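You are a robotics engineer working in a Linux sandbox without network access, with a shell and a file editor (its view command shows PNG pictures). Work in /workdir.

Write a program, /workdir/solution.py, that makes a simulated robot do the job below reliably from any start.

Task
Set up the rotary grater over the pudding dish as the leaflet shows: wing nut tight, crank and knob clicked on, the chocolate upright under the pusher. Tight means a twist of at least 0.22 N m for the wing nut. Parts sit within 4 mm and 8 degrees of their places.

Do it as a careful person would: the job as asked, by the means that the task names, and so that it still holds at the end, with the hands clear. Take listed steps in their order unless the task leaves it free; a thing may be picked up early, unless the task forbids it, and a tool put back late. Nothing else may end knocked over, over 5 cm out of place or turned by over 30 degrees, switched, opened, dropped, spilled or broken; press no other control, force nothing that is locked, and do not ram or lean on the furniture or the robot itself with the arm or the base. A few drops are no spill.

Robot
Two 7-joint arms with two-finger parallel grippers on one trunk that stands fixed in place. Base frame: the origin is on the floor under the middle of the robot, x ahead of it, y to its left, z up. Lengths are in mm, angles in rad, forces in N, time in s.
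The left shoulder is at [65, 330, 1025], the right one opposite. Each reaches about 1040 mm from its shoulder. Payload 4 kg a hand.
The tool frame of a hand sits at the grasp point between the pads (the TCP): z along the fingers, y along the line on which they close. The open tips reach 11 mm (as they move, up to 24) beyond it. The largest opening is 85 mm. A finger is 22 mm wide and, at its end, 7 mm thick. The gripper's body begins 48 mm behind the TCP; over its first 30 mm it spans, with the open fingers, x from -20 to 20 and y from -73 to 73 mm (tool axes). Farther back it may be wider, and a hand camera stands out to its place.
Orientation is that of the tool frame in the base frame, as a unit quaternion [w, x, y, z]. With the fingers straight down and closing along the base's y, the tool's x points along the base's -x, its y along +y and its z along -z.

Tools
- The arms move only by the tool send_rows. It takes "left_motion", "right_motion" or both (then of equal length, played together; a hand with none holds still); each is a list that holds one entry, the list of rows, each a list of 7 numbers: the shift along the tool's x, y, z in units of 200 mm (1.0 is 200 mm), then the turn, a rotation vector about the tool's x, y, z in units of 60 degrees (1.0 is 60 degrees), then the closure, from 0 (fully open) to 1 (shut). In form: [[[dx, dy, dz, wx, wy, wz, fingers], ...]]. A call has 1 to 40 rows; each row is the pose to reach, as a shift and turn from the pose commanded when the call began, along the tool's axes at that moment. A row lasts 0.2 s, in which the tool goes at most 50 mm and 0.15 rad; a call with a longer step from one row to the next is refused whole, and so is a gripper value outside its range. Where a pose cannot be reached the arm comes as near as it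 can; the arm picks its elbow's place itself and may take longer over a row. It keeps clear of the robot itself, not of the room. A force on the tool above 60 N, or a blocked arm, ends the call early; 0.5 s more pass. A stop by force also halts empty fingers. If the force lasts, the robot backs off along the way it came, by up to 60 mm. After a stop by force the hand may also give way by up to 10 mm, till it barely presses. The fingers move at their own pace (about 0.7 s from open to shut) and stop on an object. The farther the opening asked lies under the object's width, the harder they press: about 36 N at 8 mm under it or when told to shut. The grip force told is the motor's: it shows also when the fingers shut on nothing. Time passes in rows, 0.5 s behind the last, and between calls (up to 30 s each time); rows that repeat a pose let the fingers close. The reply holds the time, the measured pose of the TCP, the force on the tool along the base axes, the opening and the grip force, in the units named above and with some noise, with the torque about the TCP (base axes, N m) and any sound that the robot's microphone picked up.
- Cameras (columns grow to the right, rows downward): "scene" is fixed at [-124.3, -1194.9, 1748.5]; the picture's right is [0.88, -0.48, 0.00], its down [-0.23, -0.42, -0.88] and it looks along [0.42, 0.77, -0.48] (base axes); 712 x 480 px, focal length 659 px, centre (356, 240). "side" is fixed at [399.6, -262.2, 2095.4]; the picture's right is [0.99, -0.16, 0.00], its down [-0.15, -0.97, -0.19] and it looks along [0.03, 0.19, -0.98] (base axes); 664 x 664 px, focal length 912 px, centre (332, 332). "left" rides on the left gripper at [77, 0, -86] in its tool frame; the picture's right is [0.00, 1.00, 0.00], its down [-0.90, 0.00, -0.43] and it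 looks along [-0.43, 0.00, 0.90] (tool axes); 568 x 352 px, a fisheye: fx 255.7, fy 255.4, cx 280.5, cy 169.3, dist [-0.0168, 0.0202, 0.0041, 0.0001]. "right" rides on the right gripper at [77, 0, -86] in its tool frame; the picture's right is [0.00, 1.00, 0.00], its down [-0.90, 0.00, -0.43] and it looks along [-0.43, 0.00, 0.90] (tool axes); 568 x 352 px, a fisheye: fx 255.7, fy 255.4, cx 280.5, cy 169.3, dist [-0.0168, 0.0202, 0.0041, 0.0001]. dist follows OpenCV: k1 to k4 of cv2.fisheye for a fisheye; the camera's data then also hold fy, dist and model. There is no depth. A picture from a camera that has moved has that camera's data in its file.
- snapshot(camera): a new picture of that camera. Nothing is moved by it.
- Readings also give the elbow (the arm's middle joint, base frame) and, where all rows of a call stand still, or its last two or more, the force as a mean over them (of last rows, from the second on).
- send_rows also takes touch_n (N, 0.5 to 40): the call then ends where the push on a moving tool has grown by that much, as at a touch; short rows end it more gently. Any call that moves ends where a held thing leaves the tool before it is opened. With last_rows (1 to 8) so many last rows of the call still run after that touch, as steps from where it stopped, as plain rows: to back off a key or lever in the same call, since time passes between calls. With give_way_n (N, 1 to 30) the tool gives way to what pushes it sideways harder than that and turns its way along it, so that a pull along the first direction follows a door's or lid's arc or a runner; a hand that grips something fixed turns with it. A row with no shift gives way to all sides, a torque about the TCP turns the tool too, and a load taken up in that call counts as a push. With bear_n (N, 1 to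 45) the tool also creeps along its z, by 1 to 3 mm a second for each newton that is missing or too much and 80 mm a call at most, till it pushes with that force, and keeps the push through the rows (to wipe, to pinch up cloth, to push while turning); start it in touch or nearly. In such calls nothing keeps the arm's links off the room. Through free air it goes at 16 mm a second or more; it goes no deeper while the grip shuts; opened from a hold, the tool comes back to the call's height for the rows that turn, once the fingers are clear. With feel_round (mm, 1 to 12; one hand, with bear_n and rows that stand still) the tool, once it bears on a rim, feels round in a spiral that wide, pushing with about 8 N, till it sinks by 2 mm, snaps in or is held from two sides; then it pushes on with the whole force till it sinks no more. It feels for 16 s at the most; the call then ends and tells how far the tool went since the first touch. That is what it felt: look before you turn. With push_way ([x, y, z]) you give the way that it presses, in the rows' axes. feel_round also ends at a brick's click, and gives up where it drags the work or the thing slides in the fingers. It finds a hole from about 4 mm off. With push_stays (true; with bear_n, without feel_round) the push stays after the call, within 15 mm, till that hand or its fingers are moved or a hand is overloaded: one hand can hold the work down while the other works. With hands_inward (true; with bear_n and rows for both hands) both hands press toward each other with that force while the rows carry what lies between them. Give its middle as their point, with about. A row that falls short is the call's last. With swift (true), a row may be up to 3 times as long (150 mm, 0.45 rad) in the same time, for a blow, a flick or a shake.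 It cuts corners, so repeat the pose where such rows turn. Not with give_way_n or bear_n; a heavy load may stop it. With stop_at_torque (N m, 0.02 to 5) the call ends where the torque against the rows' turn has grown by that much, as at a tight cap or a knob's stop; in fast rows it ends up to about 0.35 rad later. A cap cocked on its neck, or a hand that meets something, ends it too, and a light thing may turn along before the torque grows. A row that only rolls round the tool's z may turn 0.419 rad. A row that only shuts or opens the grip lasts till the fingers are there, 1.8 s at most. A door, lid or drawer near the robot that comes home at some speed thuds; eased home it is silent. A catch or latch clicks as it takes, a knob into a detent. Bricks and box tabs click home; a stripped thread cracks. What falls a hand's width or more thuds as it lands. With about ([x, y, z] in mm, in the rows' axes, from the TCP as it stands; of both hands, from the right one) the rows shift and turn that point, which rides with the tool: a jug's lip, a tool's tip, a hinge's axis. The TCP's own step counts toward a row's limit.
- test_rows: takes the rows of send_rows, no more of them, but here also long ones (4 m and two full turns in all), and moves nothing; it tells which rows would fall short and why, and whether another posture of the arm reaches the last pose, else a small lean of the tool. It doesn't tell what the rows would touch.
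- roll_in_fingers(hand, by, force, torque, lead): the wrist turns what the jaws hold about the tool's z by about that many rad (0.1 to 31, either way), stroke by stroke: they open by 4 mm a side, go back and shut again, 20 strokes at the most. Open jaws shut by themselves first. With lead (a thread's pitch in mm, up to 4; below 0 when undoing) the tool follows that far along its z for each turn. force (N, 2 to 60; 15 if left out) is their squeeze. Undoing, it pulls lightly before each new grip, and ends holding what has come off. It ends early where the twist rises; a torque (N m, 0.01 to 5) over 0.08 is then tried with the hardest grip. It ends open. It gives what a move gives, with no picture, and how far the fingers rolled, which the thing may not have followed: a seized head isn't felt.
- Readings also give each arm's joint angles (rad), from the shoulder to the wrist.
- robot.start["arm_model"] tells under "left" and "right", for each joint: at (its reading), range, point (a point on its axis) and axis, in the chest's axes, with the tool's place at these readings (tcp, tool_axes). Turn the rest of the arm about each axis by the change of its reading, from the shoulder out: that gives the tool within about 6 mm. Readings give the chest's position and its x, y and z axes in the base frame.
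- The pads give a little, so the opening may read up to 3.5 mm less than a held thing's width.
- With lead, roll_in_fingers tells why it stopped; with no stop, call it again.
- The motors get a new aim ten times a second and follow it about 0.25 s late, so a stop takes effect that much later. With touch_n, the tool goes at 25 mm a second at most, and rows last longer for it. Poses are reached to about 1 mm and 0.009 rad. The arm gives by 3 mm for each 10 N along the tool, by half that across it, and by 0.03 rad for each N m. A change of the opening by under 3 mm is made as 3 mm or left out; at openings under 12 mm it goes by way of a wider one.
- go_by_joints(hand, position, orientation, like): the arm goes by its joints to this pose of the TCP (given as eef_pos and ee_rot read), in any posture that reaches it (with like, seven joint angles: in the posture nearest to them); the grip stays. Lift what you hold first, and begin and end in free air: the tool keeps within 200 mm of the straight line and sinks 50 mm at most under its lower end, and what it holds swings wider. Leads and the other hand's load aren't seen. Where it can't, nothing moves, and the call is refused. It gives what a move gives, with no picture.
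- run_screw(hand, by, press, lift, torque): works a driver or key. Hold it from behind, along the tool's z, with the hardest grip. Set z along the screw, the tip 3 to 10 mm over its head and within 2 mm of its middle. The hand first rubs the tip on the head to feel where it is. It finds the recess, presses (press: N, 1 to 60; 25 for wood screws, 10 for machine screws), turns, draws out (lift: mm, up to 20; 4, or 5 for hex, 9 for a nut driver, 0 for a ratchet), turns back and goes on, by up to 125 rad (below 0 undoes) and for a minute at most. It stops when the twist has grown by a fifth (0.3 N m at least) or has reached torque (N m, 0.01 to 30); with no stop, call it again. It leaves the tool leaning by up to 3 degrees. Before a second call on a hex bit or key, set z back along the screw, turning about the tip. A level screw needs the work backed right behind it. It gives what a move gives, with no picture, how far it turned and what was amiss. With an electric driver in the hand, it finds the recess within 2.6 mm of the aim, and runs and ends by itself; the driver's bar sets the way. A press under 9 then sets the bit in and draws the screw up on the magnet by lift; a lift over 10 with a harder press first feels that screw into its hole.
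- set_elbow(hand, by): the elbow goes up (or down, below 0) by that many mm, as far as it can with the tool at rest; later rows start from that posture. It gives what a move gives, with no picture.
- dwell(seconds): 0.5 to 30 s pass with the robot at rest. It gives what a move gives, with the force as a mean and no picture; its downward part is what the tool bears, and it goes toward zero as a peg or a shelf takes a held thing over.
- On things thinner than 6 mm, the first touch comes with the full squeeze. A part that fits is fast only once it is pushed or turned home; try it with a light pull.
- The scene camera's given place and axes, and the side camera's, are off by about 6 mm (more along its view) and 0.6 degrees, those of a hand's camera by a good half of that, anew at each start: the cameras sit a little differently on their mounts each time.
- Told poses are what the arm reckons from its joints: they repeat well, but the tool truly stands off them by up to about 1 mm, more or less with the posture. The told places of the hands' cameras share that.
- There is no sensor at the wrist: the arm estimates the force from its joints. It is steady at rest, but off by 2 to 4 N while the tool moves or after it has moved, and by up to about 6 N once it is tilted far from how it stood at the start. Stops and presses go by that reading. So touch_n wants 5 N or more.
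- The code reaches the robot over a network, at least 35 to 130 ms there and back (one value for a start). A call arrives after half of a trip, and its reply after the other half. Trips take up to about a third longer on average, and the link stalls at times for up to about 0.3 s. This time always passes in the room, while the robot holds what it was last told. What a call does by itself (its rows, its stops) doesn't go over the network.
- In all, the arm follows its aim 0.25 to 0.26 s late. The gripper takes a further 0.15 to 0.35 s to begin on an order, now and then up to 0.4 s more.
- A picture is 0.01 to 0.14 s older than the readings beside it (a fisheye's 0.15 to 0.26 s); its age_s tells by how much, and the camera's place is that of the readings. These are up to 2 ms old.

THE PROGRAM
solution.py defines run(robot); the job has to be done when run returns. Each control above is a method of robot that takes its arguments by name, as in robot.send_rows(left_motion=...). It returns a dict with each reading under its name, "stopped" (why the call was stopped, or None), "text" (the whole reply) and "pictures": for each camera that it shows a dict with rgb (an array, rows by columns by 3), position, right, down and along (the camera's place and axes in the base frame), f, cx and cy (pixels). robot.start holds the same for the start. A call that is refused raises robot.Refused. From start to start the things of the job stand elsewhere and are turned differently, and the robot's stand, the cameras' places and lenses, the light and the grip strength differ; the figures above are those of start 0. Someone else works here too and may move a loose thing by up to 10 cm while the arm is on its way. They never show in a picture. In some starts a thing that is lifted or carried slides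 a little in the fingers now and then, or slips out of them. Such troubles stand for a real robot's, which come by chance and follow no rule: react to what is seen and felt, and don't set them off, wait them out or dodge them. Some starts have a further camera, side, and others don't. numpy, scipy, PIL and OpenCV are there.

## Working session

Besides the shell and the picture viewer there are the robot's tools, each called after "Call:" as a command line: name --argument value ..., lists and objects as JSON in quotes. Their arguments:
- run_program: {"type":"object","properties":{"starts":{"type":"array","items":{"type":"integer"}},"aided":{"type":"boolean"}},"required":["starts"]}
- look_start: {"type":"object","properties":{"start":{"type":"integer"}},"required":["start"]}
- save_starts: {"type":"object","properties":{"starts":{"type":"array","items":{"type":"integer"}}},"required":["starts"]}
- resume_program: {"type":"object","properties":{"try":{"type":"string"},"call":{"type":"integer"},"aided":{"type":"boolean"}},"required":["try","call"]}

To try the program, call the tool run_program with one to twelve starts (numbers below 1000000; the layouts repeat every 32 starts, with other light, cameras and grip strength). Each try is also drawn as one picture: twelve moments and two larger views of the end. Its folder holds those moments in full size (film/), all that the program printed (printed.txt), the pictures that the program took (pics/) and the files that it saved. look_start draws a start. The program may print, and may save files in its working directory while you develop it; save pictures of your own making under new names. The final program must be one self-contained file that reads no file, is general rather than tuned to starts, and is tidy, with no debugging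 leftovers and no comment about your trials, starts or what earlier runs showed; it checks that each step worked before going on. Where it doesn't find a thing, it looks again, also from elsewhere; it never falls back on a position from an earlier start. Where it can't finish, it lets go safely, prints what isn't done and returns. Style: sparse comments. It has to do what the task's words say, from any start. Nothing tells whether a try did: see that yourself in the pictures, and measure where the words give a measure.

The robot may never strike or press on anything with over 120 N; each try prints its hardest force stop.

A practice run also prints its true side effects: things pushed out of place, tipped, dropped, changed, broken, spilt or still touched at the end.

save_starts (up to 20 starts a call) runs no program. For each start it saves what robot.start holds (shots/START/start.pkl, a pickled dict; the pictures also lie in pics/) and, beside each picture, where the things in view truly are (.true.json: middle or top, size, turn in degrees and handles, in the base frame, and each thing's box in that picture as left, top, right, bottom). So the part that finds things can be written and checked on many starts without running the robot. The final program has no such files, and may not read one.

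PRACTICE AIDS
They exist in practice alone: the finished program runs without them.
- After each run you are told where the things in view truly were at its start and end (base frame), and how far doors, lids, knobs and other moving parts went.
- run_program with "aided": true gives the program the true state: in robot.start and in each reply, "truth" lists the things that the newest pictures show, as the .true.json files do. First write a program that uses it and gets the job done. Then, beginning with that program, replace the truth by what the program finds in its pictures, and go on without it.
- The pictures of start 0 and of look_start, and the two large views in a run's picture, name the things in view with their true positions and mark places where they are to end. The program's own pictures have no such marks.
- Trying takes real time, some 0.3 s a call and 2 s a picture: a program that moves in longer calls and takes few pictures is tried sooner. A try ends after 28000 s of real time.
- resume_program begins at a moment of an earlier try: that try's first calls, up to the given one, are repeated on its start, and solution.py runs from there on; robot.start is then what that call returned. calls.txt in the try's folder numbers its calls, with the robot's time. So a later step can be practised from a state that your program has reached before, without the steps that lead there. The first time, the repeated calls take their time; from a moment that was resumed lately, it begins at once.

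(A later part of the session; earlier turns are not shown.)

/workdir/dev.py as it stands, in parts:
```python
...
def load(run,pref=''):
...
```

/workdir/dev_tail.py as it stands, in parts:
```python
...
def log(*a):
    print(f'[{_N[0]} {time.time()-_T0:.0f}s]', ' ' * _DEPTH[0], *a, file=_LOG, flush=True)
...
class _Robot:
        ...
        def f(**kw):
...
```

```bash
cd /workdir; tail -n 75 runs/030_start2/trace.txt | cut -c1-210; grep -n "drum" runs/030_start2/trace.txt | head -20
```

```text
[1202 3578s]       . send l [ 573.4   53.3 1019.8] F [0.  1.1 2.5] Mz 0.37 op 36.4 {'touch_n': 12} 
[1203 3583s]       . send l [ 574.4   44.8 1019.9] F [-0.5  2.5  1.2] Mz 0.17 op 36.4 {'touch_n': 5} stopped in row 13 (left hand): the force on the tool changed by as much as was asked; the commanded pose now 
[1204 3585s]       . send l [ 574.4   44.7 1020.1] F [-0.4  2.1  1.1] Mz 0.17 op 36.4  
[1204 3585s]    aim <crank right c14 w24 lean 80/79 cam 0.8 n7 to [ 580.2  -47.8 1008.9]>
[1206 3588s]     locate_in_hand crank M(0.18,57) 0.62 moved [ 0.  -0.1  0.1] 0.3deg err [-0.  -2.8  2. ] tilt 90 yaw 7.0
[1206 3589s]     locate_assembly base M(0.79,345)  moved [0.4 0.5 0.2] 0.1deg err [ 0.8 -0.7  1.8] tilt 0 yaw -86.0
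[1206 3589s]    insert right 
[1207 3592s]       . send r [ 583.8 -100.3 1007.8] F [-0.7 -4.9 -0.4] Mz -0.16 op 24.5 {'touch_n': 10} 
[1208 3601s]       . send r [ 582.4  -77.4 1008.5] F [-2.7 -4.6 -1.1] Mz -0.47 op 24.5 {'touch_n': 7} stopped in row 20 (right hand): the force on the tool changed by as much as was asked; the commanded pose no
[1208 3601s]    click_on right 
[1209 3603s]       . send l [ 574.    47.  1020.2] F [0.2 0.7 0.5] Mz 0.19 op 36.4  
[1209 3603s]       . send r [ 582.9  -77.4 1008.6] F [-1.8 -6.2 -0.4] Mz -0.41 op 24.5  
[1210 3606s]       . send l [ 573.8   46.8 1020.3] F [0.3 2.5 0.7] Mz 0.23 op 36.4  
[1210 3606s]       . send r [ 583.   -77.1 1008.7] F [-2.8 -7.9 -0.1] Mz -0.38 op 24.5  
[1211 3609s]       . send l [ 574.3   46.9 1020.4] F [-0.8  3.6  0.8] Mz 0.16 op 36.4  
[1211 3609s]       . send r [ 583.2  -77.  1008.8] F [-2.4 -9.8  0.6] Mz -0.39 op 24.5  
[1212 3611s]       . send l [ 574.3   46.8 1020.5] F [-1.3  5.   0.9] Mz 0.16 op 36.4  
[1212 3611s]       . send r [ 583.4  -77.  1008.7] F [ -2.9 -11.4   0.9] Mz -0.33 op 24.5  
[1213 3614s]       . send l [ 574.2   46.8 1020.8] F [-1.3  6.2  1. ] Mz 0.13 op 36.4  
[1213 3614s]       . send r [ 583.4  -77.  1008.7] F [ -3.  -13.3   1. ] Mz -0.33 op 24.5  
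[1214 3617s]       . send l [ 574.1   46.8 1020.8] F [-1.2  6.4  1. ] Mz 0.15 op 36.4  
[1214 3617s]       . send r [ 583.5  -77.  1008.7] F [ -4.2 -15.1   1.2] Mz -0.31 op 24.5  
[1215 3620s]       . send l [ 574.2   46.8 1020.7] F [-1.3  7.7  2. ] Mz 0.12 op 36.4  
[1215 3620s]       . send r [ 583.5  -77.  1008.7] F [ -3.6 -16.7   1.7] Mz -0.28 op 24.5  
[1216 3622s]       . send l [ 574.1   46.8 1020.7] F [-1.4  7.8  2. ] Mz 0.13 op 36.4  
[1216 3622s]       . send r [ 583.8  -77.  1008.4] F [ -4.9 -18.5   1.8] Mz -0.27 op 24.5  
[1217 3625s]       . send l [ 574.4   46.8 1021. ] F [-2.4  9.5  1.5] Mz 0.05 op 36.4  
[1217 3625s]       . send r [ 583.8  -76.9 1008.3] F [ -4.4 -20.3   2.2] Mz -0.24 op 24.5  
[1218 3629s]       . send l [ 574.4   46.8 1021. ] F [-2.4  9.5  1.4] Mz 0.06 op 36.4  
[1218 3629s]       . send r [ 583.8  -76.9 1008.3] F [ -5.6 -22.1   2.2] Mz -0.24 op 24.5  
[1219 3632s]       . send l [ 574.4   46.8 1020.9] F [-2.7 11.   2.4] Mz 0.04 op 36.4  
[1219 3632s]       . send r [ 583.9  -76.9 1008.3] F [ -6.5 -23.8   2.5] Mz -0.2 op 24.5  
[1220 3635s]       . send l [ 574.4   46.8 1020.9] F [-2.8 11.   2.4] Mz 0.04 op 36.4  
[1220 3635s]       . send r [ 583.9  -76.9 1008.4] F [ -6.1 -25.2   1.3] Mz -0.17 op 24.5  
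[1221 3637s]       . send l [ 573.4   46.7 1019.9] F [0.7 0.7 0.7] Mz 0.26 op 36.4  
[1221 3637s]       . send r [ 583.   -77.1 1008.9] F [-1.9 -4.6 -1. ] Mz -0.36 op 24.5  
[1222 3641s]       . send r [ 584.8 -105.  1009.2] F [-2.  -4.1  0.1] Mz -0.2 op 24.5 {'touch_n': 7} 
[1222 3641s]    !! click_on Trouble("the crank doesn't click on")
[1222 3641s]  Traceback (most recent call last):
  File "solution.py", line 1828, in do
    if not self.step():
           ~~~~~~~~~^^
  File "solution.py", line 1900, in g
    try: r = f(self, *a, **k)
             ~^^^^^^^^^^^^^^^
  File "solution.py", line 1817, in step
    self.seat(plan) if final else self.set_down(plan)
    ~~~~~~~~~^^^^^^
  File "solution.py", line 1900, in g
    try: r = f(self, *a, **k)
             ~^^^^^^^^^^^^^^^
  File "solution.py", line 1720, in seat
    self.click_on(arm, -seat[:3, 2])
    ~~~~~~~~~~~~~^^^^^^^^^^^^^^^^^^^
  File "solution.py", line 1900, in g
    try: r = f(self, *a, **k)
             ~^^^^^^^^^^^^^^^
  File "solution.py", line 1710, in click_on
    raise Trouble(f"the {name} doesn't click on")
<run_path>.Trouble: the crank doesn't click on

During handling of the above exception, another exception occurred:

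Traceback (most recent call last):
  File "solution.py", line 1945, in run
    try: _run0(_Robot(robot))
         ~~~~~^^^^^^^^^^^^^^^
  File "solution.py", line 1842, in run
    job.do()
    ~~~~~~^^
  File "solution.py", line 1834, in do
    raise Lost("too many things went wrong")
<run_path>.Lost: too many things went wrong

[1222 3641s]  END 2930.7 loose {'crank', 'hopper', 'pusher', 'chocolate', 'knob'}
30:[41 64s]      found drum [696.  105.8 929.7] [-1.  0. -0.] err [ 1.  -0.3  0.7] tilt 90 yaw -112.0
827:[835 2590s]   next_move drum
828:[835 2591s]   next_move -> <drum left c22 w53 lean 15/30 cam 0.0 n4 to [ 578.6  -63.  1008.2]> True
829:[835 2591s]   seat <drum left c22 w53 lean 15/30 cam 0.0 n4 to [ 578.6  -63.  1008.2]>
830:[835 2591s]    take <drum left c22 w53 lean 15/30 cam 0.0 n4 to [ 578.6  -63.  1008.2]>
842:[848 2607s]     locate drum M(0.33,208)  moved [-1.6  1.3 -0.4] 1.7deg err [-0.9  1.1  0.3] tilt 90 yaw -112.0
851:[856 2619s]    aim <drum left c22 w53 lean 15/30 cam 0.0 n4 to [ 578.6  -63.  1008.2]>
852:[858 2622s]     locate_in_hand drum M(0.28,196) 0.42 moved [-0.1 -0.4  0.1] 0.2deg err [-1.3  0.4 -0.1] tilt 89 yaw 2.0
863:[867 2644s]    confirm drum M(0.64,124) M(0.64,124) moved [-1.4 -0.9 -0.3] 0.7deg err [0.2 2.5 1.2] tilt 90 yaw 3.0
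894:[893 2691s]    back_drum <crank right c23 w25 lean 20/73 cam 0.8 n8 to [ 578.   -45.9 1008.2]>
953:[929 2785s]    back_drum <crank right c9 w24 lean 72/72 cam 0.8 n7 to [ 578.4  -48.1 1008.6]>
1042:[990 2968s]    back_drum <crank right c18 w25 lean 10/81 cam 0.9 n6 to [ 578.8  -48.5 1008.6]>
1129:[1049 3148s]    back_drum <crank right c18 w25 lean 10/81 cam 0.9 n6 to [ 578.5  -48.5 1009. ]>
1188:[1085 3256s]    back_drum <crank right c11 w24 lean 81/81 cam 0.9 n7 to [ 578.6  -48.8 1008.9]>
1247:[1121 3354s]    back_drum <crank right c15 w24 lean 80/80 cam 0.9 n7 to [ 578.8  -48.3 1009. ]>
1307:[1158 3459s]    back_drum <crank right c17 w24 lean 79/80 cam 0.8 n7 to [ 579.1  -48.3 1009. ]>
1367:[1195 3563s]    back_drum <crank right c14 w24 lean 80/79 cam 0.8 n7 to [ 580.2  -47.8 1008.9]>
```

```bash
cd /workdir; for d in runs/029_*; do echo $d $(stat -c '%y' $d/solution.py | cut -c12-19) $(stat -c '%y' $d/shots.pkl | cut -c12-19) $(stat -c '%y' $d/film.png | cut -c12-19) $(tail -1 $d/calls.txt | cut -c1-60); done; nproc; free -g; df -h /workdir | tail -1; du -sh runs/030_start2; sed -n 826,866p runs/030_start2/trace.txt | cut -c1-250
```

```text
runs/029_start0 15:16:59 15:18:52 00:00:00 52 93.2 s snapshot
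runs/029_start11 15:16:57 15:18:44 00:00:00 49 82.3 s snapshot
runs/029_start13 15:17:01 15:18:48 00:00:00 48 85.5 s snapshot
runs/029_start18 15:17:44 15:18:42 00:00:00 23 51.9 s go_by_joints
runs/029_start2 15:16:57 15:18:45 00:00:00 47 82.0 s snapshot
runs/029_start23 15:16:23 15:18:14 00:00:00 49 78.5 s snapshot
runs/029_start26 15:16:26 15:18:25 00:00:00 51 89.8 s snapshot
runs/029_start28 15:17:45 15:19:28 00:00:00 53 92.1 s snapshot
runs/029_start29 15:16:26 15:18:21 00:00:00 49 87.0 s snapshot
runs/029_start3 15:17:46 15:19:34 00:00:00 54 91.9 s snapshot
runs/029_start6 15:17:46 15:19:33 00:00:00 53 102.9 s snapshot
runs/029_start9 15:16:26 15:18:22 00:00:00 46 85.7 s snapshot
2
               total        used        free      shared  buff/cache   available
Mem:               3           0           3           0           0           3
Swap:              0           0           0
/dev/vda        252G  2.3G   79G   3% /
46M	runs/030_start2
[835 2590s]  step
[835 2590s]   next_move drum
[835 2591s]   next_move -> <drum left c22 w53 lean 15/30 cam 0.0 n4 to [ 578.6  -63.  1008.2]> True
[835 2591s]   seat <drum left c22 w53 lean 15/30 cam 0.0 n4 to [ 578.6  -63.  1008.2]>
[835 2591s]    take <drum left c22 w53 lean 15/30 cam 0.0 n4 to [ 578.6  -63.  1008.2]>
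[836 2593s]       . send l [ 569.6   58.7 1005.7] F [0.6 1.1 1.1] Mz -0.16 op 64.8  
[837 2595s]       . go_b l [ 677.7  178.9 1029.2] F [1.1 0.7 1.8] Mz -0.02 op 64.8  
[838 2596s]       . go_b l [ 784.8  220.4 1175.5] F [ 0.1 -0.3  1.5] Mz 0.06 op 64.8  
[839 2597s]       . go_b l [ 808.   210.7 1226.1] F [ 0.2 -0.1  3. ] Mz 0.04 op 64.8  
[840 2598s]       . go_b l [ 819.9  208.4 1255.2] F [1.1 0.2 2.3] Mz -0.09 op 64.8  
[841 2598s]       . go_b l [ 836.3  208.7 1297.2] F [0.2 0.2 2.9] Mz 0.03 op 64.8  
[842 2600s]       . go_b l [ 873.9   94.5 1386. ] F [1.8 1.8 2.5] Mz -0.38 op 64.8  
[843 2602s]       . go_b l [ 854.7   -0.4 1214.3] F [ 2.  -0.2  3.4] Mz -0.06 op 64.8  
[844 2603s]       . go_b l [ 727.   116.3 1002.6] F [ 1.8 -0.7  1.7] Mz 0.12 op 64.8  
[845 2604s]       . go_b l [699.1 133.9 980.7] F [ 2.3 -0.7  2.6] Mz 0.19 op 64.8  
[846 2605s]       . send l [699.6 135.1 995.4] F [1.7 0.7 0.7] Mz 0.11 op 64.8  
[848 2607s]     locate drum M(0.33,208)  moved [-1.6  1.3 -0.4] 1.7deg err [-0.9  1.1  0.3] tilt 90 yaw -112.0
[849 2608s]       . send l [698.8 135.4 975.5] F [1.  2.4 2.2] Mz 0.16 op 64.8 {'touch_n': 12} 
[850 2610s]       . send l [699.3 135.3 940.6] F [ 1.6 -0.1  1.9] Mz 0.04 op 64.8 {'touch_n': 10} 
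[851 2611s]       . send l [699.3 135.4 940.9] F [ 1.7 -0.1  1.9] Mz 0.03 op 51.7  
[852 2613s]       . send l [699.  135.3 965.4] F [0.9 0.5 0. ] Mz -0.02 op 51.7  
[853 2614s]      . go_b l [699.5 134.3 980.5] F [0.  0.5 1.1] Mz -0.07 op 51.7  
[854 2617s]      . go_b l [ 630.9  125.  1000.4] F [3.3 0.1 0. ] Mz 0.03 op 51.7  
[855 2618s]      . go_b l [ 563.1  114.5 1018.1] F [ 3.3 -0.5  0.2] Mz 0.11 op 51.7  
[856 2619s]      . go_b l [ 563.   114.5 1018.4] F [ 3.2 -0.3  0.4] Mz 0.1 op 51.7  
[856 2619s]    aim <drum left c22 w53 lean 15/30 cam 0.0 n4 to [ 578.6  -63.  1008.2]>
[858 2622s]     locate_in_hand drum M(0.28,196) 0.42 moved [-0.1 -0.4  0.1] 0.2deg err [-1.3  0.4 -0.1] tilt 89 yaw 2.0
[858 2622s]     locate_assembly base M(0.84,84)  moved [ 0.4  1.6 -0. ] 0.1deg err [-0.4  1.8  0.9] tilt 0 yaw -87.0
[858 2622s]    insert left 
[859 2624s]       . send l [ 564.2  112.7 1018.3] F [1.9 0.5 0.4] Mz 0.03 op 51.7 {'touch_n': 10} 
[860 2630s]       . send l [ 564.8   77.3 1018.3] F [1.8 2.1 0.3] Mz -0.01 op 51.7 {'touch_n': 7} stopped in row 27 (left hand): the force on the tool changed by as much as was asked; the commanded pose now lies on the row's line, as far along as the
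[861 2631s]       . send l [ 565.8   79.3 1018.6] F [2.5 0.9 0.7] Mz 0.15 op 51.7  
[862 2639s]       . send l [ 567.3   27.2 1017.8] F [1.5 2.2 1.2] Mz -0.11 op 51.1 {'feel_round': 4} the left tool went since the first touch: [2.7, -50.3, -0.6] | stopped in row 3 (left hand): it sank and bears again, or is held from two sides; the 
[862 2639s]    let_go left
[863 2640s]       . send l [ 567.3   27.2 1017.8] F [1.6 1.6 1.1] Mz -0.13 op 61.2  
[864 2641s]       . send l [ 557.4   26.1 1035.5] F [ 1.9 -0.1  1.2] Mz 0.07 op 61.2  
[865 2642s]       . send l [ 548.6   26.  1068.9] F [1.5 0.3 1.3] Mz 0.08 op 61.2  
[867 2644s]    confirm drum M(0.64,124) M(0.64,124) moved [-1.4 -0.9 -0.3] 0.7deg err [0.2 2.5 1.2] tilt 90 yaw 3.0
[867 2644s]  step
[867 2644s]   next_move crank
[867 2650s]   next_move -> <crank right c23 w25 lean 20/73 cam 0.8 n8 to [ 578.   -45.9 1008.2]> True
```

```bash
cd /workdir; sed -n 866,960p runs/030_start2/trace.txt | cut -c1-200; cat p14.py | head -80
```

```text
[867 2650s]   next_move -> <crank right c23 w25 lean 20/73 cam 0.8 n8 to [ 578.   -45.9 1008.2]> True
[867 2650s]   seat <crank right c23 w25 lean 20/73 cam 0.8 n8 to [ 578.   -45.9 1008.2]>
[867 2650s]    take <crank right c23 w25 lean 20/73 cam 0.8 n8 to [ 578.   -45.9 1008.2]>
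[868 2655s]       . go_b l [ 555.    26.1 1105.8] F [0.8 1.  1. ] Mz -0.02 op 61.2  
[869 2656s]       . go_b l [ 683.8  -25.5 1189.3] F [2.5 0.4 1.1] Mz -0.27 op 61.2  
[870 2658s]       . go_b l [ 725.5   36.4 1280.8] F [ 3.  -1.7  2. ] Mz -0.09 op 61.2  
[871 2660s]       . go_b l [ 640.    79.4 1263.4] F [ 0.6 -0.4  1.7] Mz 0.02 op 61.2  
[872 2661s]       . go_b l [ 454.6  161.8 1197.2] F [2.8 1.  1.5] Mz -0.19 op 61.6  
[873 2663s]       . go_b l [ 175.5  212.4 1158.9] F [ 2.5 -0.3  0.8] Mz 0.07 op 61.2  
[874 2664s]       . go_b l [ 149.6  300.7 1150. ] F [ 1.6 -0.4 -0.1] Mz 0.01 op 61.2  
[875 2665s]       . send r [ 149.7 -300.  1149.8] F [-1.5 -1.5 -0.5] Mz 0.11 op 37.3  
[876 2667s]       . go_b r [ 357.2 -266.2 1087. ] F [-0.6  0.4  1.1] Mz 0.12 op 37.3  
[877 2669s]       . go_b r [ 529. -201.  979.] F [-0.8 -0.7  0. ] Mz 0.18 op 37.3  
[878 2669s]       . go_b r [ 545.1 -189.9  975.4] F [-2.6 -2.6  0.1] Mz 0.21 op 37.3  
[879 2670s]       . send r [ 544.1 -189.7  989.8] F [-1.6 -0.7 -0.8] Mz -0.03 op 37.3  
[881 2672s]     locate crank M(0.78,111)  moved [0.6 0.  0.6] 0.5deg err [ 1.9 -0.5  1.2] tilt 0 yaw 49.0
[882 2673s]       . send r [ 545.1 -189.3  970.6] F [-1.1 -1.3  0.4] Mz 0.3 op 37.3 {'touch_n': 12} 
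[883 2674s]       . send r [ 545.6 -189.5  935.9] F [-1.6 -2.3  1.2] Mz 0.25 op 37.3 {'touch_n': 10} 
[884 2676s]       . send r [ 545.5 -189.8  936.6] F [-1.3 -0.7 -1.4] Mz 0.21 op 24.5  
[885 2677s]       . send r [ 545.6 -190.1  961.7] F [ 0.1 -1.3 -0.6] Mz 0.1 op 24.5  
[886 2678s]      . go_b r [ 544.9 -189.5  975.1] F [-1.2 -0.6 -0.3] Mz 0.1 op 24.5  
[887 2680s]      . go_b r [ 560.3 -175.   985.1] F [-2.  -1.1 -0.5] Mz -0.09 op 24.5  
[888 2682s]      . go_b r [ 572.6 -162.9  991.3] F [-3.9 -1.5 -0.2] Mz -0.19 op 24.5  
[889 2683s]      . go_b r [ 580.8 -151.1  995.8] F [-1.9 -1.9 -0.4] Mz -0.3 op 24.5  
[890 2685s]      . go_b r [ 585.3 -139.4  999.4] F [-2.1 -2.3 -0.1] Mz -0.33 op 24.5  
[891 2687s]      . go_b r [ 585.3 -125.4 1103.5] F [-1.  -3.2 -1.6] Mz -0.28 op 24.5  
[892 2689s]      . go_b r [ 582.2 -108.4 1108.9] F [-1.  -3.5  0.9] Mz -0.12 op 24.5  
[893 2691s]      . go_b r [ 582.1 -108.9 1008.8] F [-2.7 -4.1  0. ] Mz -0.25 op 24.5  
[893 2691s]    back_drum <crank right c23 w25 lean 20/73 cam 0.8 n8 to [ 578.   -45.9 1008.2]>
[894 2693s]       . send l [ 150.   300.3 1150. ] F [ 1.8  0.3 -0.7] Mz 0.09 op 36.4  
[895 2694s]       . go_b l [ 197.3  266.1 1181.2] F [-0.4  0.6 -0.3] Mz 0.0 op 36.4  
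[896 2697s]       . go_b l [ 369.3  131.2 1264.8] F [1.1 0.8 0.2] Mz 0.06 op 36.4  
[897 2701s]       . go_b l [ 572.7   55.1 1079.1] F [-0.7  0.5  0.8] Mz 0.17 op 36.4  
[898 2704s]       . send l [ 572.2   55.  1019. ] F [0.2 0.8 2.7] Mz 0.26 op 36.4 {'touch_n': 12} 
[899 2708s]       . send l [ 573.3   43.2 1019.7] F [0.1 3.6 2.6] Mz 0.1 op 36.4 {'touch_n': 5} 
[900 2710s]       . send l [ 573.3   43.2 1019.7] F [0.3 4.1 2.6] Mz 0.09 op 36.4  
[900 2710s]    aim <crank right c23 w25 lean 20/73 cam 0.8 n8 to [ 578.   -45.9 1008.2]>
[902 2714s]     locate_in_hand crank M(0.15,81) 0.72 moved [ 1.2 -1.2  2.6] 1.0deg err [ 1.3 -2.7  2. ] tilt 90 yaw -19.0
[902 2714s]     locate_assembly base M(0.74,341)  moved [ 0.1 -2.3  0.4] 0.3deg err [-0.3 -0.5  1.3] tilt 0 yaw -87.0
[902 2714s]    insert right 
[903 2718s]       . send r [ 580.7 -105.7 1006.7] F [-0.7 -2.6  0.1] Mz -0.07 op 24.5 {'touch_n': 10} 
[904 2727s]       . send r [ 579.5  -85.  1007.6] F [-0.5 -5.9 -0.2] Mz -0.21 op 24.5 {'touch_n': 7} stopped in row 18 (right hand): the force on the tool changed by as much as was asked; the commande
[904 2727s]    click_on right 
[905 2729s]       . send l [ 573.3   44.  1019.3] F [0.2 3.1 2.4] Mz 0.09 op 36.4  
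[905 2729s]       . send r [ 579.3  -84.7 1007.6] F [ 0.3 -7.6 -0.5] Mz -0.23 op 24.5  
[906 2732s]       . send l [ 573.8   44.3 1019.2] F [-0.6  4.2  2.5] Mz 0.07 op 36.4  
[906 2732s]       . send r [ 579.6  -84.5 1007.6] F [-0.4 -8.6 -0.4] Mz -0.29 op 24.5  
[907 2734s]       . send l [ 573.8   44.3 1019.2] F [-1.2  5.4  2.7] Mz 0.04 op 36.7  
[907 2734s]       . send r [ 579.7  -84.4 1007.4] F [ 0.3 -9.3  0. ] Mz -0.28 op 24.5  
[908 2737s]       . send l [ 573.9   44.4 1019.3] F [-1.2  6.8  2.9] Mz 0.02 op 36.7  
[908 2737s]       . send r [ 580.1  -84.2 1007.5] F [ -0.5 -11.2   0.2] Mz -0.25 op 24.5  
[909 2739s]       . send l [ 574.    44.8 1019.5] F [-1.3  8.3  3. ] Mz -0.02 op 36.7  
[909 2739s]       . send r [ 580.   -83.7 1007.6] F [ -0.3 -12.4   1. ] Mz -0.23 op 24.5  
[910 2742s]       . send l [ 574.3   45.2 1019.7] F [-1.5  8.9  3.1] Mz -0.03 op 36.7  
[910 2742s]       . send r [ 580.2  -83.3 1007.6] F [ -1.7 -14.1   0.9] Mz -0.27 op 24.5  
[911 2744s]       . send l [ 574.1   45.4 1019.8] F [-1.2 10.5  3.1] Mz -0.06 op 36.7  
[911 2744s]       . send r [ 580.2  -83.1 1007.4] F [ -1.1 -16.1   1.1] Mz -0.17 op 24.5  
[912 2747s]       . send l [ 574.4   45.4 1019.8] F [-2.3 11.2  3.4] Mz -0.09 op 36.7  
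[912 2747s]       . send r [ 580.2  -83.1 1007.4] F [ -1.3 -16.7   1.1] Mz -0.21 op 24.5  
[913 2750s]       . send l [ 574.4   45.4 1019.8] F [-2.5 12.4  3.6] Mz -0.1 op 36.7  
[913 2750s]       . send r [ 580.4  -83.1 1007.3] F [ -2.2 -18.3   1.2] Mz -0.18 op 24.5  
[914 2753s]       . send l [ 574.4   45.4 1019.8] F [-2.6 12.5  3.6] Mz -0.11 op 36.7  
[914 2753s]       . send r [ 580.5  -83.1 1007.3] F [ -2.1 -20.1   1.7] Mz -0.19 op 24.5  
[915 2756s]       . send l [ 574.3   45.3 1019.9] F [-2.7 13.8  3.6] Mz -0.11 op 36.7  
[915 2756s]       . send r [ 580.6  -83.  1007.3] F [ -3.  -23.6   2.1] Mz -0.19 op 24.5  
[916 2759s]       . send l [ 574.2   45.3 1019.9] F [-2.9 13.8  3.6] Mz -0.1 op 36.7  
[916 2759s]       . send r [ 580.6  -83.  1007.3] F [ -4.3 -25.7   2.4] Mz -0.18 op 24.5  
[917 2761s]       . send l [ 573.1   43.8 1019.7] F [1.3 1.6 2.4] Mz 0.14 op 36.4  
[917 2761s]       . send r [ 579.2  -84.9 1007.6] F [ 0.  -3.9  0.2] Mz -0.15 op 24.5  
[918 2765s]       . send r [ 581.  -112.3 1007.2] F [-0.4 -2.9  0.5] Mz -0.02 op 24.5 {'touch_n': 7} 
[918 2765s]    !! click_on Trouble("the crank doesn't click on")
[918 2765s]  recover
[919 2766s]     . send l [ 571.6   68.  1044.3] F [ 1.1 -0.5  1.4] Mz 0.05 op 36.4  
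[919 2766s]  step
[919 2766s]   next_move crank
[919 2767s]   next_move -> <crank right c9 w24 lean 72/72 cam 0.8 n7 to [ 578.4  -48.1 1008.6]> True
[919 2767s]   seat <crank right c9 w24 lean 72/72 cam 0.8 n7 to [ 578.4  -48.1 1008.6]>
[920 2769s]      . go_b l [ 490.4   97.6 1185.5] F [1.2 0.1 0.7] Mz 0.0 op 36.4  
[921 2771s]      . go_b l [ 373.6  134.1 1278.5] F [1.1 1.  0.6] Mz 0.09 op 36.4  
[922 2774s]      . go_b l [ 149.5  300.5 1150. ] F [ 2.5 -0.2  0.6] Mz 0.16 op 36.4  
[923 2775s]      . go_b r [ 581.4 -112.4 1107.6] F [-1.2 -4.6 -1.1] Mz -0.22 op 24.5  
[924 2778s]      . go_b r [ 491.5 -104.7 1099.8] F [ 0.4 -3.6  0.1] Mz 0.13 op 24.5  
[925 2779s]      . go_b r [ 446.6 -100.2 1030.9] F [ 0.3 -3.7 -0.4] Mz -0.08 op 24.5  
[926 2780s]      . go_b r [ 447.2  -98.9 1022.4] F [-2.  -4.2  0.9] Mz -0.34 op 24.5  
[927 2782s]      . go_b r [ 491.4 -102.4 1115.5] F [-2.  -4.4 -1.4] Mz -0.35 op 24.5  
[928 2784s]      . go_b r [ 580.5 -109.8 1106.9] F [-1.  -3.6  0.1] Mz -0.17 op 24.5  
[929 2785s]      . go_b r [ 581.  -110.1 1006.8] F [-1.  -3.6  0.4] Mz -0.08 op 24.5  
[929 2785s]    back_drum <crank right c9 w24 lean 72/72 cam 0.8 n7 to [ 578.4  -48.1 1008.6]>
[930 2787s]       . send l [ 149.9  300.3 1150.1] F [1.9 0.  0.1] Mz 0.1 op 36.4  
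[931 2789s]       . go_b l [ 239.   246.8 1206.7] F [0.2 0.  0.3] Mz 0.02 op 36.4  
[932 2791s]       . go_b l [ 332.1  175.3 1266.4] F [0.3 1.8 0.7] Mz -0.09 op 36.4  
[933 2792s]       . go_b l [ 389.7  118.4 1306.7] F [ 1.8 -0.1 -0.5] Mz 0.01 op 36.4  
[934 2794s]       . go_b l [ 454.1   70.5 1308.3] F [-0.1  0.3  0.6] Mz 0.02 op 36.4  
[935 2797s]       . go_b l [ 572.7   53.1 1079. ] F [1.1 0.1 1.9] Mz 0.22 op 36.4  
[936 2800s]       . send l [ 572.4   53.6 1019.7] F [ 0.6 -0.2  2.1] Mz 0.07 op 36.4 {'touch_n': 12} 
def run(robot):
    c=Cell(robot); R,L=c.R,c.L; L.closure=1-36/85
    S=seats(c.at['base']); H=S['housing']; way=H[:3,0]
    for n in ('housing','washer','nut','drum','crank'): c.at[n]=S[n]; c.loose.discard(n)
    c.at['pusher']=pose((432,111,900))@turn(EZ,145)
    c.call('send_rows',left_motion=L.rows([moved(L.T,-way*3)]*3),right_motion=R.rows([R.T]*3)); c.say(R,'eased')
    T0=R.T
    for k in range(1,5):
        R.move(moved(T0,way*1.2*k),rest=3); c.say(R,f'pull {(R.T[:3,3]-T0[:3,3])@way:.1f}'); c.snap(R,'pull'); c.tr('crank','drum','base')
        if R.force@way<-7: break
    R.holds,R.held='crank',inv(R.T)@S['crank']; c.drop(R); c.at['crank']=S['crank']
    L.slide(-way*8); L.slide(EZ*90)
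    c.call('dwell',seconds=5); c.snap(R,'hang'); c.tr('crank','drum')
    p=Planner(c,'knob',c.at).best(goals('knob',S['knob'])); c.take(p); a=p.arm; c.tr('crank','knob')
    goal=p.goal.pose@inv(a.held)
    a.move(moved(goal,way*27),step=8); c.snap(a,'khover2'); c.tr('crank','knob'); print('want',apply(S['knob'],(0,0,17.5+27)))
    for d in (24,21,18,12,6,3,1.5,0,-1.5,-3,-4.5,-6):
        a.move(moved(goal,way*d),step=4,rest=3); c.say(a,f'in {(a.T[:3,3]-goal[:3,3])@way:.1f}'); c.snap(a,'kin'); c.tr('crank','knob','base')
        if a.force@way>14: break
```

```bash
cd /workdir; grep -l "snap" runs/0[12]*/printed.txt; for f in $(grep -l "heard" runs/0[12]*/printed.txt); do echo == $f; cut -c1-260 $f | head -60; done
```

```text
runs/019_start0/printed.txt
runs/026_start0/printed.txt
runs/027_start0/printed.txt
runs/028_start0/printed.txt
== runs/026_start0/printed.txt
9 back t 737.4 left [ 514.7   -4.  1018.7] z [ 0.    0.01 -1.  ] F [-0.1  0.3  0.3] M [-0.01  0.03  0.2 ] op 35.6 0.1
1 R 1.6 -1.9 L 0.7 -1.2 24.4
    truth grater base [499.0, -32.0, 927.0] -90.0 0 {}
    truth grater drum [514.0, -63.0, 1007.0] -81.0 90 {}
    truth grater crank [515.0, -113.0, 983.0] 96.0 90 {}
2 R 0.3 -0.5 L 0.9 -0.8 24.4
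    truth grater base [499.0, -32.0, 927.0] -90.0 0 {}
    truth grater drum [514.0, -63.0, 1007.0] -52.0 90 {}
    truth grater crank [514.0, -112.0, 983.0] 104.0 90 {}
3 R -0.9 1.4 L 0.4 -2.9 24.4
    truth grater base [499.0, -32.0, 927.0] -90.0 0 {}
    truth grater drum [514.0, -62.0, 1007.0] 150.0 90 {}
    truth grater crank [515.0, -111.0, 983.0] 153.0 90 {}
4 R -1.1 5.2 L 0.2 -6.0 24.4
    truth grater base [499.0, -32.0, 927.0] -90.0 0 {}
    truth grater drum [515.0, -62.0, 1007.0] -170.0 90 {}
    truth grater crank [515.0, -110.0, 983.0] -169.0 90 {}
5 R -1.2 9.4 L 0.1 -11.5 24.4
    truth grater base [499.0, -32.0, 927.0] -90.0 0 {}
    truth grater drum [514.0, -62.0, 1007.0] 157.0 90 {}
    truth grater crank [515.0, -110.0, 983.0] 154.0 90 {}
6 R -1.4 15.9 L -0.1 -16.1 24.4
    truth grater base [499.0, -32.0, 927.0] -90.0 0 {}
    truth grater drum [515.0, -62.0, 1007.0] 175.0 90 {}
    truth grater crank [515.0, -110.0, 983.0] 174.0 90 {}
  ! 23 send_rows ['heard: snap']
7 R -3.0 21.8 L 0.6 -22.2 24.4
    truth grater base [499.0, -32.0, 927.0] -90.0 0 {}
    truth grater drum [514.0, -63.0, 1007.0] 174.0 90 {}
    truth grater crank [514.0, -110.0, 983.0] 173.0 90 {}
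8 R -4.6 28.1 L 0.6 -26.0 24.4
    truth grater base [499.0, -32.0, 927.0] -90.0 0 {}
    truth grater drum [515.0, -63.0, 1007.0] 170.0 90 {}
    truth grater crank [514.0, -110.0, 983.0] 169.0 90 {}
9 R -5.0 33.7 L 0.9 -30.4 24.4
    truth grater base [499.0, -32.0, 927.0] -90.0 0 {}
    truth grater drum [515.0, -63.0, 1007.0] 163.0 90 {}
    truth grater crank [514.0, -110.0, 983.0] 164.0 90 {}
10 R -5.4 41.5 L 0.8 -31.6 24.4
    truth grater base [499.0, -32.0, 927.0] -90.0 0 {}
    truth grater drum [515.0, -62.0, 1007.0] 164.0 90 {}
    truth grater crank [514.0, -109.0, 983.0] 165.0 90 {}
clock: 750.5
left_eef_pos: [516.5, -4.8, 1019.2]
left_ee_rot: [0.009, -0.706, 0.708, 0.005]
left_contact_force: [-1.2, 31.6, 7.6]
left_mean force: [-1.38, 31.65, 7.75]
left_moment: [0.1, 0.43, -0.26]
left_opening: 35.6
left_grip_force: 0.1
left_joint angles: [0.946, 0.7, 0.675, 1.035, -0.394, 1.531, 1.194]
left_elbow: [225.9, 112.1, 1344.1]
right_eef_pos: [514.7, -125.1, 1008.0]
right_ee_rot: [-0.24, 0.456, 0.669, 0.536]
right_contact_force: [-3.4, -41.5, 6.7]
right_mean force: [-3.62, -41.58, 6.79]
right_moment: [-0.17, 0.01, 1.28]
right_opening: 24.4
right_grip_force: 35.7
right_joint angles: [-0.239, 0.616, -0.044, 1.955, 1.784, -1.302, -0.045]
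== runs/027_start0/printed.txt
1 eased t 747.8 right [ 514.5 -127.3 1008. ] z [ 0.17  0.94 -0.3 ] F [  0.5 -21.7   4.7] M [0.28 0.01 0.96] op 24.4 36.5
2 pull 0.1 t 749.1 right [ 514.5 -127.4 1008. ] z [ 0.17  0.94 -0.3 ] F [  0.6 -20.1   4.4] M [0.27 0.02 0.94] op 24.4 35.5
    truth grater base [499.0, -32.0, 927.0] -90.0 0 {}
    truth grater drum [514.0, -63.0, 1007.0] 172.0 90 {}
    truth grater crank [514.0, -110.0, 983.0] 173.0 90 {}
4 pull 0.1 t 750.7 right [ 514.5 -127.4 1007.9] z [ 0.16  0.94 -0.3 ] F [  2.  -16.4   3.7] M [0.27 0.03 0.9 ] op 24.4 35.3
    truth grater base [499.0, -32.0, 927.0] -90.0 0 {}
    truth grater drum [514.0, -63.0, 1007.0] 171.0 90 {}
    truth grater crank [514.0, -110.0, 983.0] 171.0 90 {}
6 pull 0.6 t 752.2 right [ 513.9 -127.9 1007.8] z [ 0.17  0.94 -0.29] F [  2.3 -11.2   3.4] M [0.22 0.1  0.8 ] op 24.4 35.5
    truth grater base [499.0, -32.0, 927.0] -90.0 0 {}
    truth grater drum [514.0, -63.0, 1007.0] 170.0 90 {}
    truth grater crank [514.0, -110.0, 983.0] 169.0 90 {}
8 pull 0.6 t 753.7 right [ 513.8 -127.9 1008. ] z [ 0.16  0.94 -0.3 ] F [ 1.5 -3.9  3.1] M [0.14 0.15 0.47] op 24.4 35.8
    truth grater base [499.0, -32.0, 927.0] -90.0 0 {}
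    truth grater drum [514.0, -63.0, 1007.0] 178.0 90 {}
    truth grater crank [514.0, -111.0, 983.0] 178.0 90 {}
    truth grater crank [513.0, -111.0, 984.0] -180.0 90 {}
    truth grater crank [513.0, -111.0, 984.0] -180.0 90 {}
    truth grater drum [515.0, -63.0, 1007.0] -3.0 90 {}
    truth grater crank [516.0, -110.0, 983.0] -3.0 90 {}
knob r c26 w21 lean 26/30
36 grip t 802.6 right [ 583.2 -221.9  927.9] z [-0.32 -0.3  -0.9 ] F [-2.9  1.4  4. ] M [ 0.07 -0.46  0.39] op 24.8 35.9
50 hover t 824.2 right [ 514.  -164.   971.6] z [-0.01  0.5  -0.87] F [-0.5  2.   4.2] M [-0.46 -0.24  0.17] op 24.4 35.6
    truth grater crank [516.0, -110.0, 983.0] -3.0 90 {}
    truth crank knob [514.0, -157.0, 956.0] 169.0 90 {}
    truth grater crank [516.0, -110.0, 983.0] -3.0 90 {}
    truth crank knob [516.0, -149.0, 956.0] 174.0 90 {}
want [ 514.8  -148.04  955.7 ]
53 in 24.6 t 827.0 right [ 514.4 -152.9  971.8] z [-0.01  0.49 -0.87] F [0.1 1.9 1.8] M [-0.14 -0.03  0.21] op 24.4 35.9
    truth grater base [499.0, -32.0, 927.0] -90.0 0 {}
    truth grater crank [516.0, -110.0, 983.0] -3.0 90 {}
    truth crank knob [515.0, -146.0, 956.0] 89.0 90 {}
55 in 21.2 t 828.5 right [ 515.2 -149.5  971.6] z [-0.01  0.5  -0.87] F [1.6 1.8 2.8] M [-0.2   0.13  0.46] op 24.4 35.7
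    truth grater base [499.0, -32.0, 927.0] -90.0 0 {}
    truth grater crank [516.0, -110.0, 983.0] -3.0 90 {}
    truth crank knob [515.0, -143.0, 956.0] -172.0 90 {}
57 in 17.8 t 830.0 right [ 514.6 -146.1  971.7] z [-0.01  0.5  -0.87] F [0.3 1.7 1.9] M [0.01 0.04 0.21] op 24.4 35.7
    truth grater base [499.0, -32.0, 927.0] -90.0 0 {}
    truth grater crank [514.0, -110.0, 983.0] -51.0 90 {}
    truth crank knob [515.0, -139.0, 956.0] -173.0 90 {}
59 in 11.5 t 831.8 right [ 515.2 -139.8  971.5] z [-0.    0.49 -0.87] F [0.8 1.4 2.3] M [ 0.11 -0.01  0.18] op 24.4 35.5
    truth grater base [499.0, -32.0, 927.0] -90.0 0 {}
    truth grater crank [515.0, -110.0, 983.0] -21.0 90 {}
    truth crank knob [515.0, -133.0, 956.0] 131.0 90 {}
61 in 5.9 t 833.5 right [ 515.  -134.2  971.6] z [-0.01  0.49 -0.87] F [1.4 2.2 3.3] M [-0.1   0.08  0.33] op 24.4 35.4
    truth grater base [499.0, -32.0, 927.0] -90.0 0 {}
    truth grater crank [515.0, -110.0, 983.0] -39.0 90 {}
    truth crank knob [515.0, -128.0, 956.0] 136.0 90 {}
63 in 3.3 t 835.0 right [ 514.2 -131.6  971.8] z [ 0.    0.5  -0.87] F [0.4 1.9 2.5] M [-0.12  0.03  0.16] op 24.4 35.8
    truth grater base [499.0, -32.0, 927.0] -90.0 0 {}
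    truth grater crank [514.0, -110.0, 983.0] -133.0 90 {}
    truth crank knob [514.0, -125.0, 956.0] -158.0 90 {}
65 in 1.5 t 836.5 right [ 515.2 -129.8  971.7] z [-0.01  0.49 -0.87] F [0.1 2.4 3.2] M [-0.33 -0.1   0.24] op 24.4 35.6
    truth grater base [499.0, -32.0, 927.0] -90.0 0 {}
    truth grater crank [515.0, -110.0, 983.0] -12.0 90 {}
    truth crank knob [515.0, -123.0, 956.0] 142.0 90 {}
67 in 0.7 t 838.0 right [ 515.1 -129.   971.5] z [-0.01  0.49 -0.87] F [0.9 0.  2.8] M [-0.33 -0.04  0.17] op 24.4 35.9
    truth grater base [499.0, -32.0, 927.0] -90.0 0 {}
    truth grater crank [515.0, -110.0, 983.0] 80.0 91 {}
```

```bash
cd /workdir; cat > /tmp/a.py <<'E'
import pickle
L=[]
with open('runs/030_start2/log.pkl','rb') as f:
    while f.peek(1): L.append(pickle.load(f))
for r in L[-12:]:
    print(r['tag'], [(t['name'].split()[-1], t['centre']) for t in r['truth'] if t['name'] in ('grater base','grater drum','grater crank','grater housing')])
E
./py /tmp/a.py; cat v/o.py; ./py v/o.py 30 @902 @1206 ; cat p13.py
```

```text
set_down_crank@968 [('base', [559.0, 15.0, 927.0]), ('housing', [554.0, -17.0, 983.0]), ('drum', [576.0, -14.0, 1007.0]), ('crank', [475.0, -203.0, 938.0])]
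set_down_crank@975 [('base', [559.0, 15.0, 927.0]), ('housing', [554.0, -17.0, 983.0]), ('drum', [576.0, -14.0, 1007.0]), ('crank', [474.0, -202.0, 915.0])]
take_crank@980 [('base', [559.0, 15.0, 927.0]), ('housing', [554.0, -17.0, 983.0]), ('drum', [576.0, -14.0, 1007.0]), ('crank', [474.0, -202.0, 915.0])]
aim_crank@999 [('base', [559.0, 15.0, 927.0]), ('housing', [554.0, -17.0, 983.0]), ('drum', [576.0, -15.0, 1007.0]), ('crank', [582.0, -92.0, 985.0])]
set_down_crank@1027 [('base', [559.0, 15.0, 927.0]), ('housing', [554.0, -17.0, 983.0]), ('drum', [576.0, -14.0, 1007.0]), ('crank', [474.0, -202.0, 938.0])]
set_down_crank@1034 [('base', [559.0, 15.0, 927.0]), ('housing', [554.0, -17.0, 983.0]), ('drum', [576.0, -14.0, 1007.0]), ('crank', [474.0, -202.0, 915.0])]
take_crank@1039 [('base', [559.0, 15.0, 927.0]), ('housing', [554.0, -17.0, 983.0]), ('drum', [576.0, -14.0, 1007.0]), ('crank', [474.0, -202.0, 915.0])]
aim_crank@1058 [('base', [559.0, 15.0, 927.0]), ('housing', [554.0, -17.0, 983.0]), ('drum', [576.0, -15.0, 1007.0]), ('crank', [581.0, -91.0, 985.0])]
aim_crank@1094 [('base', [559.0, 16.0, 927.0]), ('housing', [554.0, -17.0, 983.0]), ('drum', [576.0, -15.0, 1007.0]), ('crank', [581.0, -91.0, 983.0])]
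aim_crank@1131 [('base', [559.0, 16.0, 927.0]), ('housing', [555.0, -17.0, 983.0]), ('drum', [576.0, -15.0, 1007.0]), ('crank', [581.0, -88.0, 983.0])]
aim_crank@1168 [('base', [560.0, 16.0, 927.0]), ('housing', [555.0, -17.0, 983.0]), ('drum', [577.0, -14.0, 1007.0]), ('crank', [582.0, -87.0, 983.0])]
aim_crank@1206 [('base', [560.0, 16.0, 927.0]), ('housing', [556.0, -16.0, 983.0]), ('drum', [578.0, -14.0, 1007.0]), ('crank', [583.0, -88.0, 983.0])]
# o.py RUN[:START] tag-prefix-or-@call ... : overlays with the state of the following record
from dev import *
S=load(sys.argv[1]); ims=[]
for key in sys.argv[2:]:
    key,_,w=key.partition('/')
    for i,(s,v) in enumerate(S):
        if s['tag'].startswith(key) or s['tag'].endswith(key):
            st=s['state']; at=st['at']; T=s[s['cam']]; c=v.project(apply(T,(0,0,35)))
            items=[(MESH[n],A) for n,A in at.items() if np.linalg.norm(centre(n,A)-T[:3,3])<220]
            im=overlay(v,items,c=c,w=int(w or 240),out=480,screens=[v.screen]+[apply(A,m.tris) for m,A in items][:0]) if items else v.pic['rgb'][...,::-1].copy()
            cv2.putText(im,s['tag'],(4,16),0,0.55,(0,255,255),2); ims.append(im); break
mont(ims,3,'v/a.png')
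def run(robot):
    c=Cell(robot); R,L=c.R,c.L
    S=seats(c.at['base']); H=S['housing']; way=H[:3,0]
    for n in ('housing','washer','nut','drum','crank'): c.at[n]=S[n]; c.loose.discard(n)
    c.at['pusher']=pose((432,111,900))@turn(EZ,145)
    G=S['drum']@turn(EZ,0)@pinch(across(0,96+11.5),90,36,11)
    if G[2,2]>0: G=S['drum']@pinch(across(0,96+11.5),-90,36,11)
    G=grasp(apply(S['drum'],(0,0,96+11.5)),-90,0,36,12)
    L.open_to(36); c.travel(L,moved(G,-way*8+EZ*80),then=[G]); L.move(moved(G,-way*8)); c.snap(L,'back'); L.move(G,step=3); c.say(L,'back'); c.snap(L,'back')
    TL,TR=L.T,R.T
    for k in range(1,12):
        c.call('send_rows',left_motion=L.rows([moved(TL,way*0.6*k)]*3),right_motion=R.rows([moved(TR,-way*1.3*k)]*3))
        print(k,'R',round((R.T[:3,3]-TR[:3,3])@way+2.4,1),round(R.force@way,1),'L',round((L.T[:3,3]-TL[:3,3])@way,1),round(L.force@way,1),R.opening); c.snap(L,'cin'); c.tr('crank','drum','base')
        if 'click' in c.reply['text'] or R.force@way>35: print(c.reply['text']); print(c.reply.keys()); break
```

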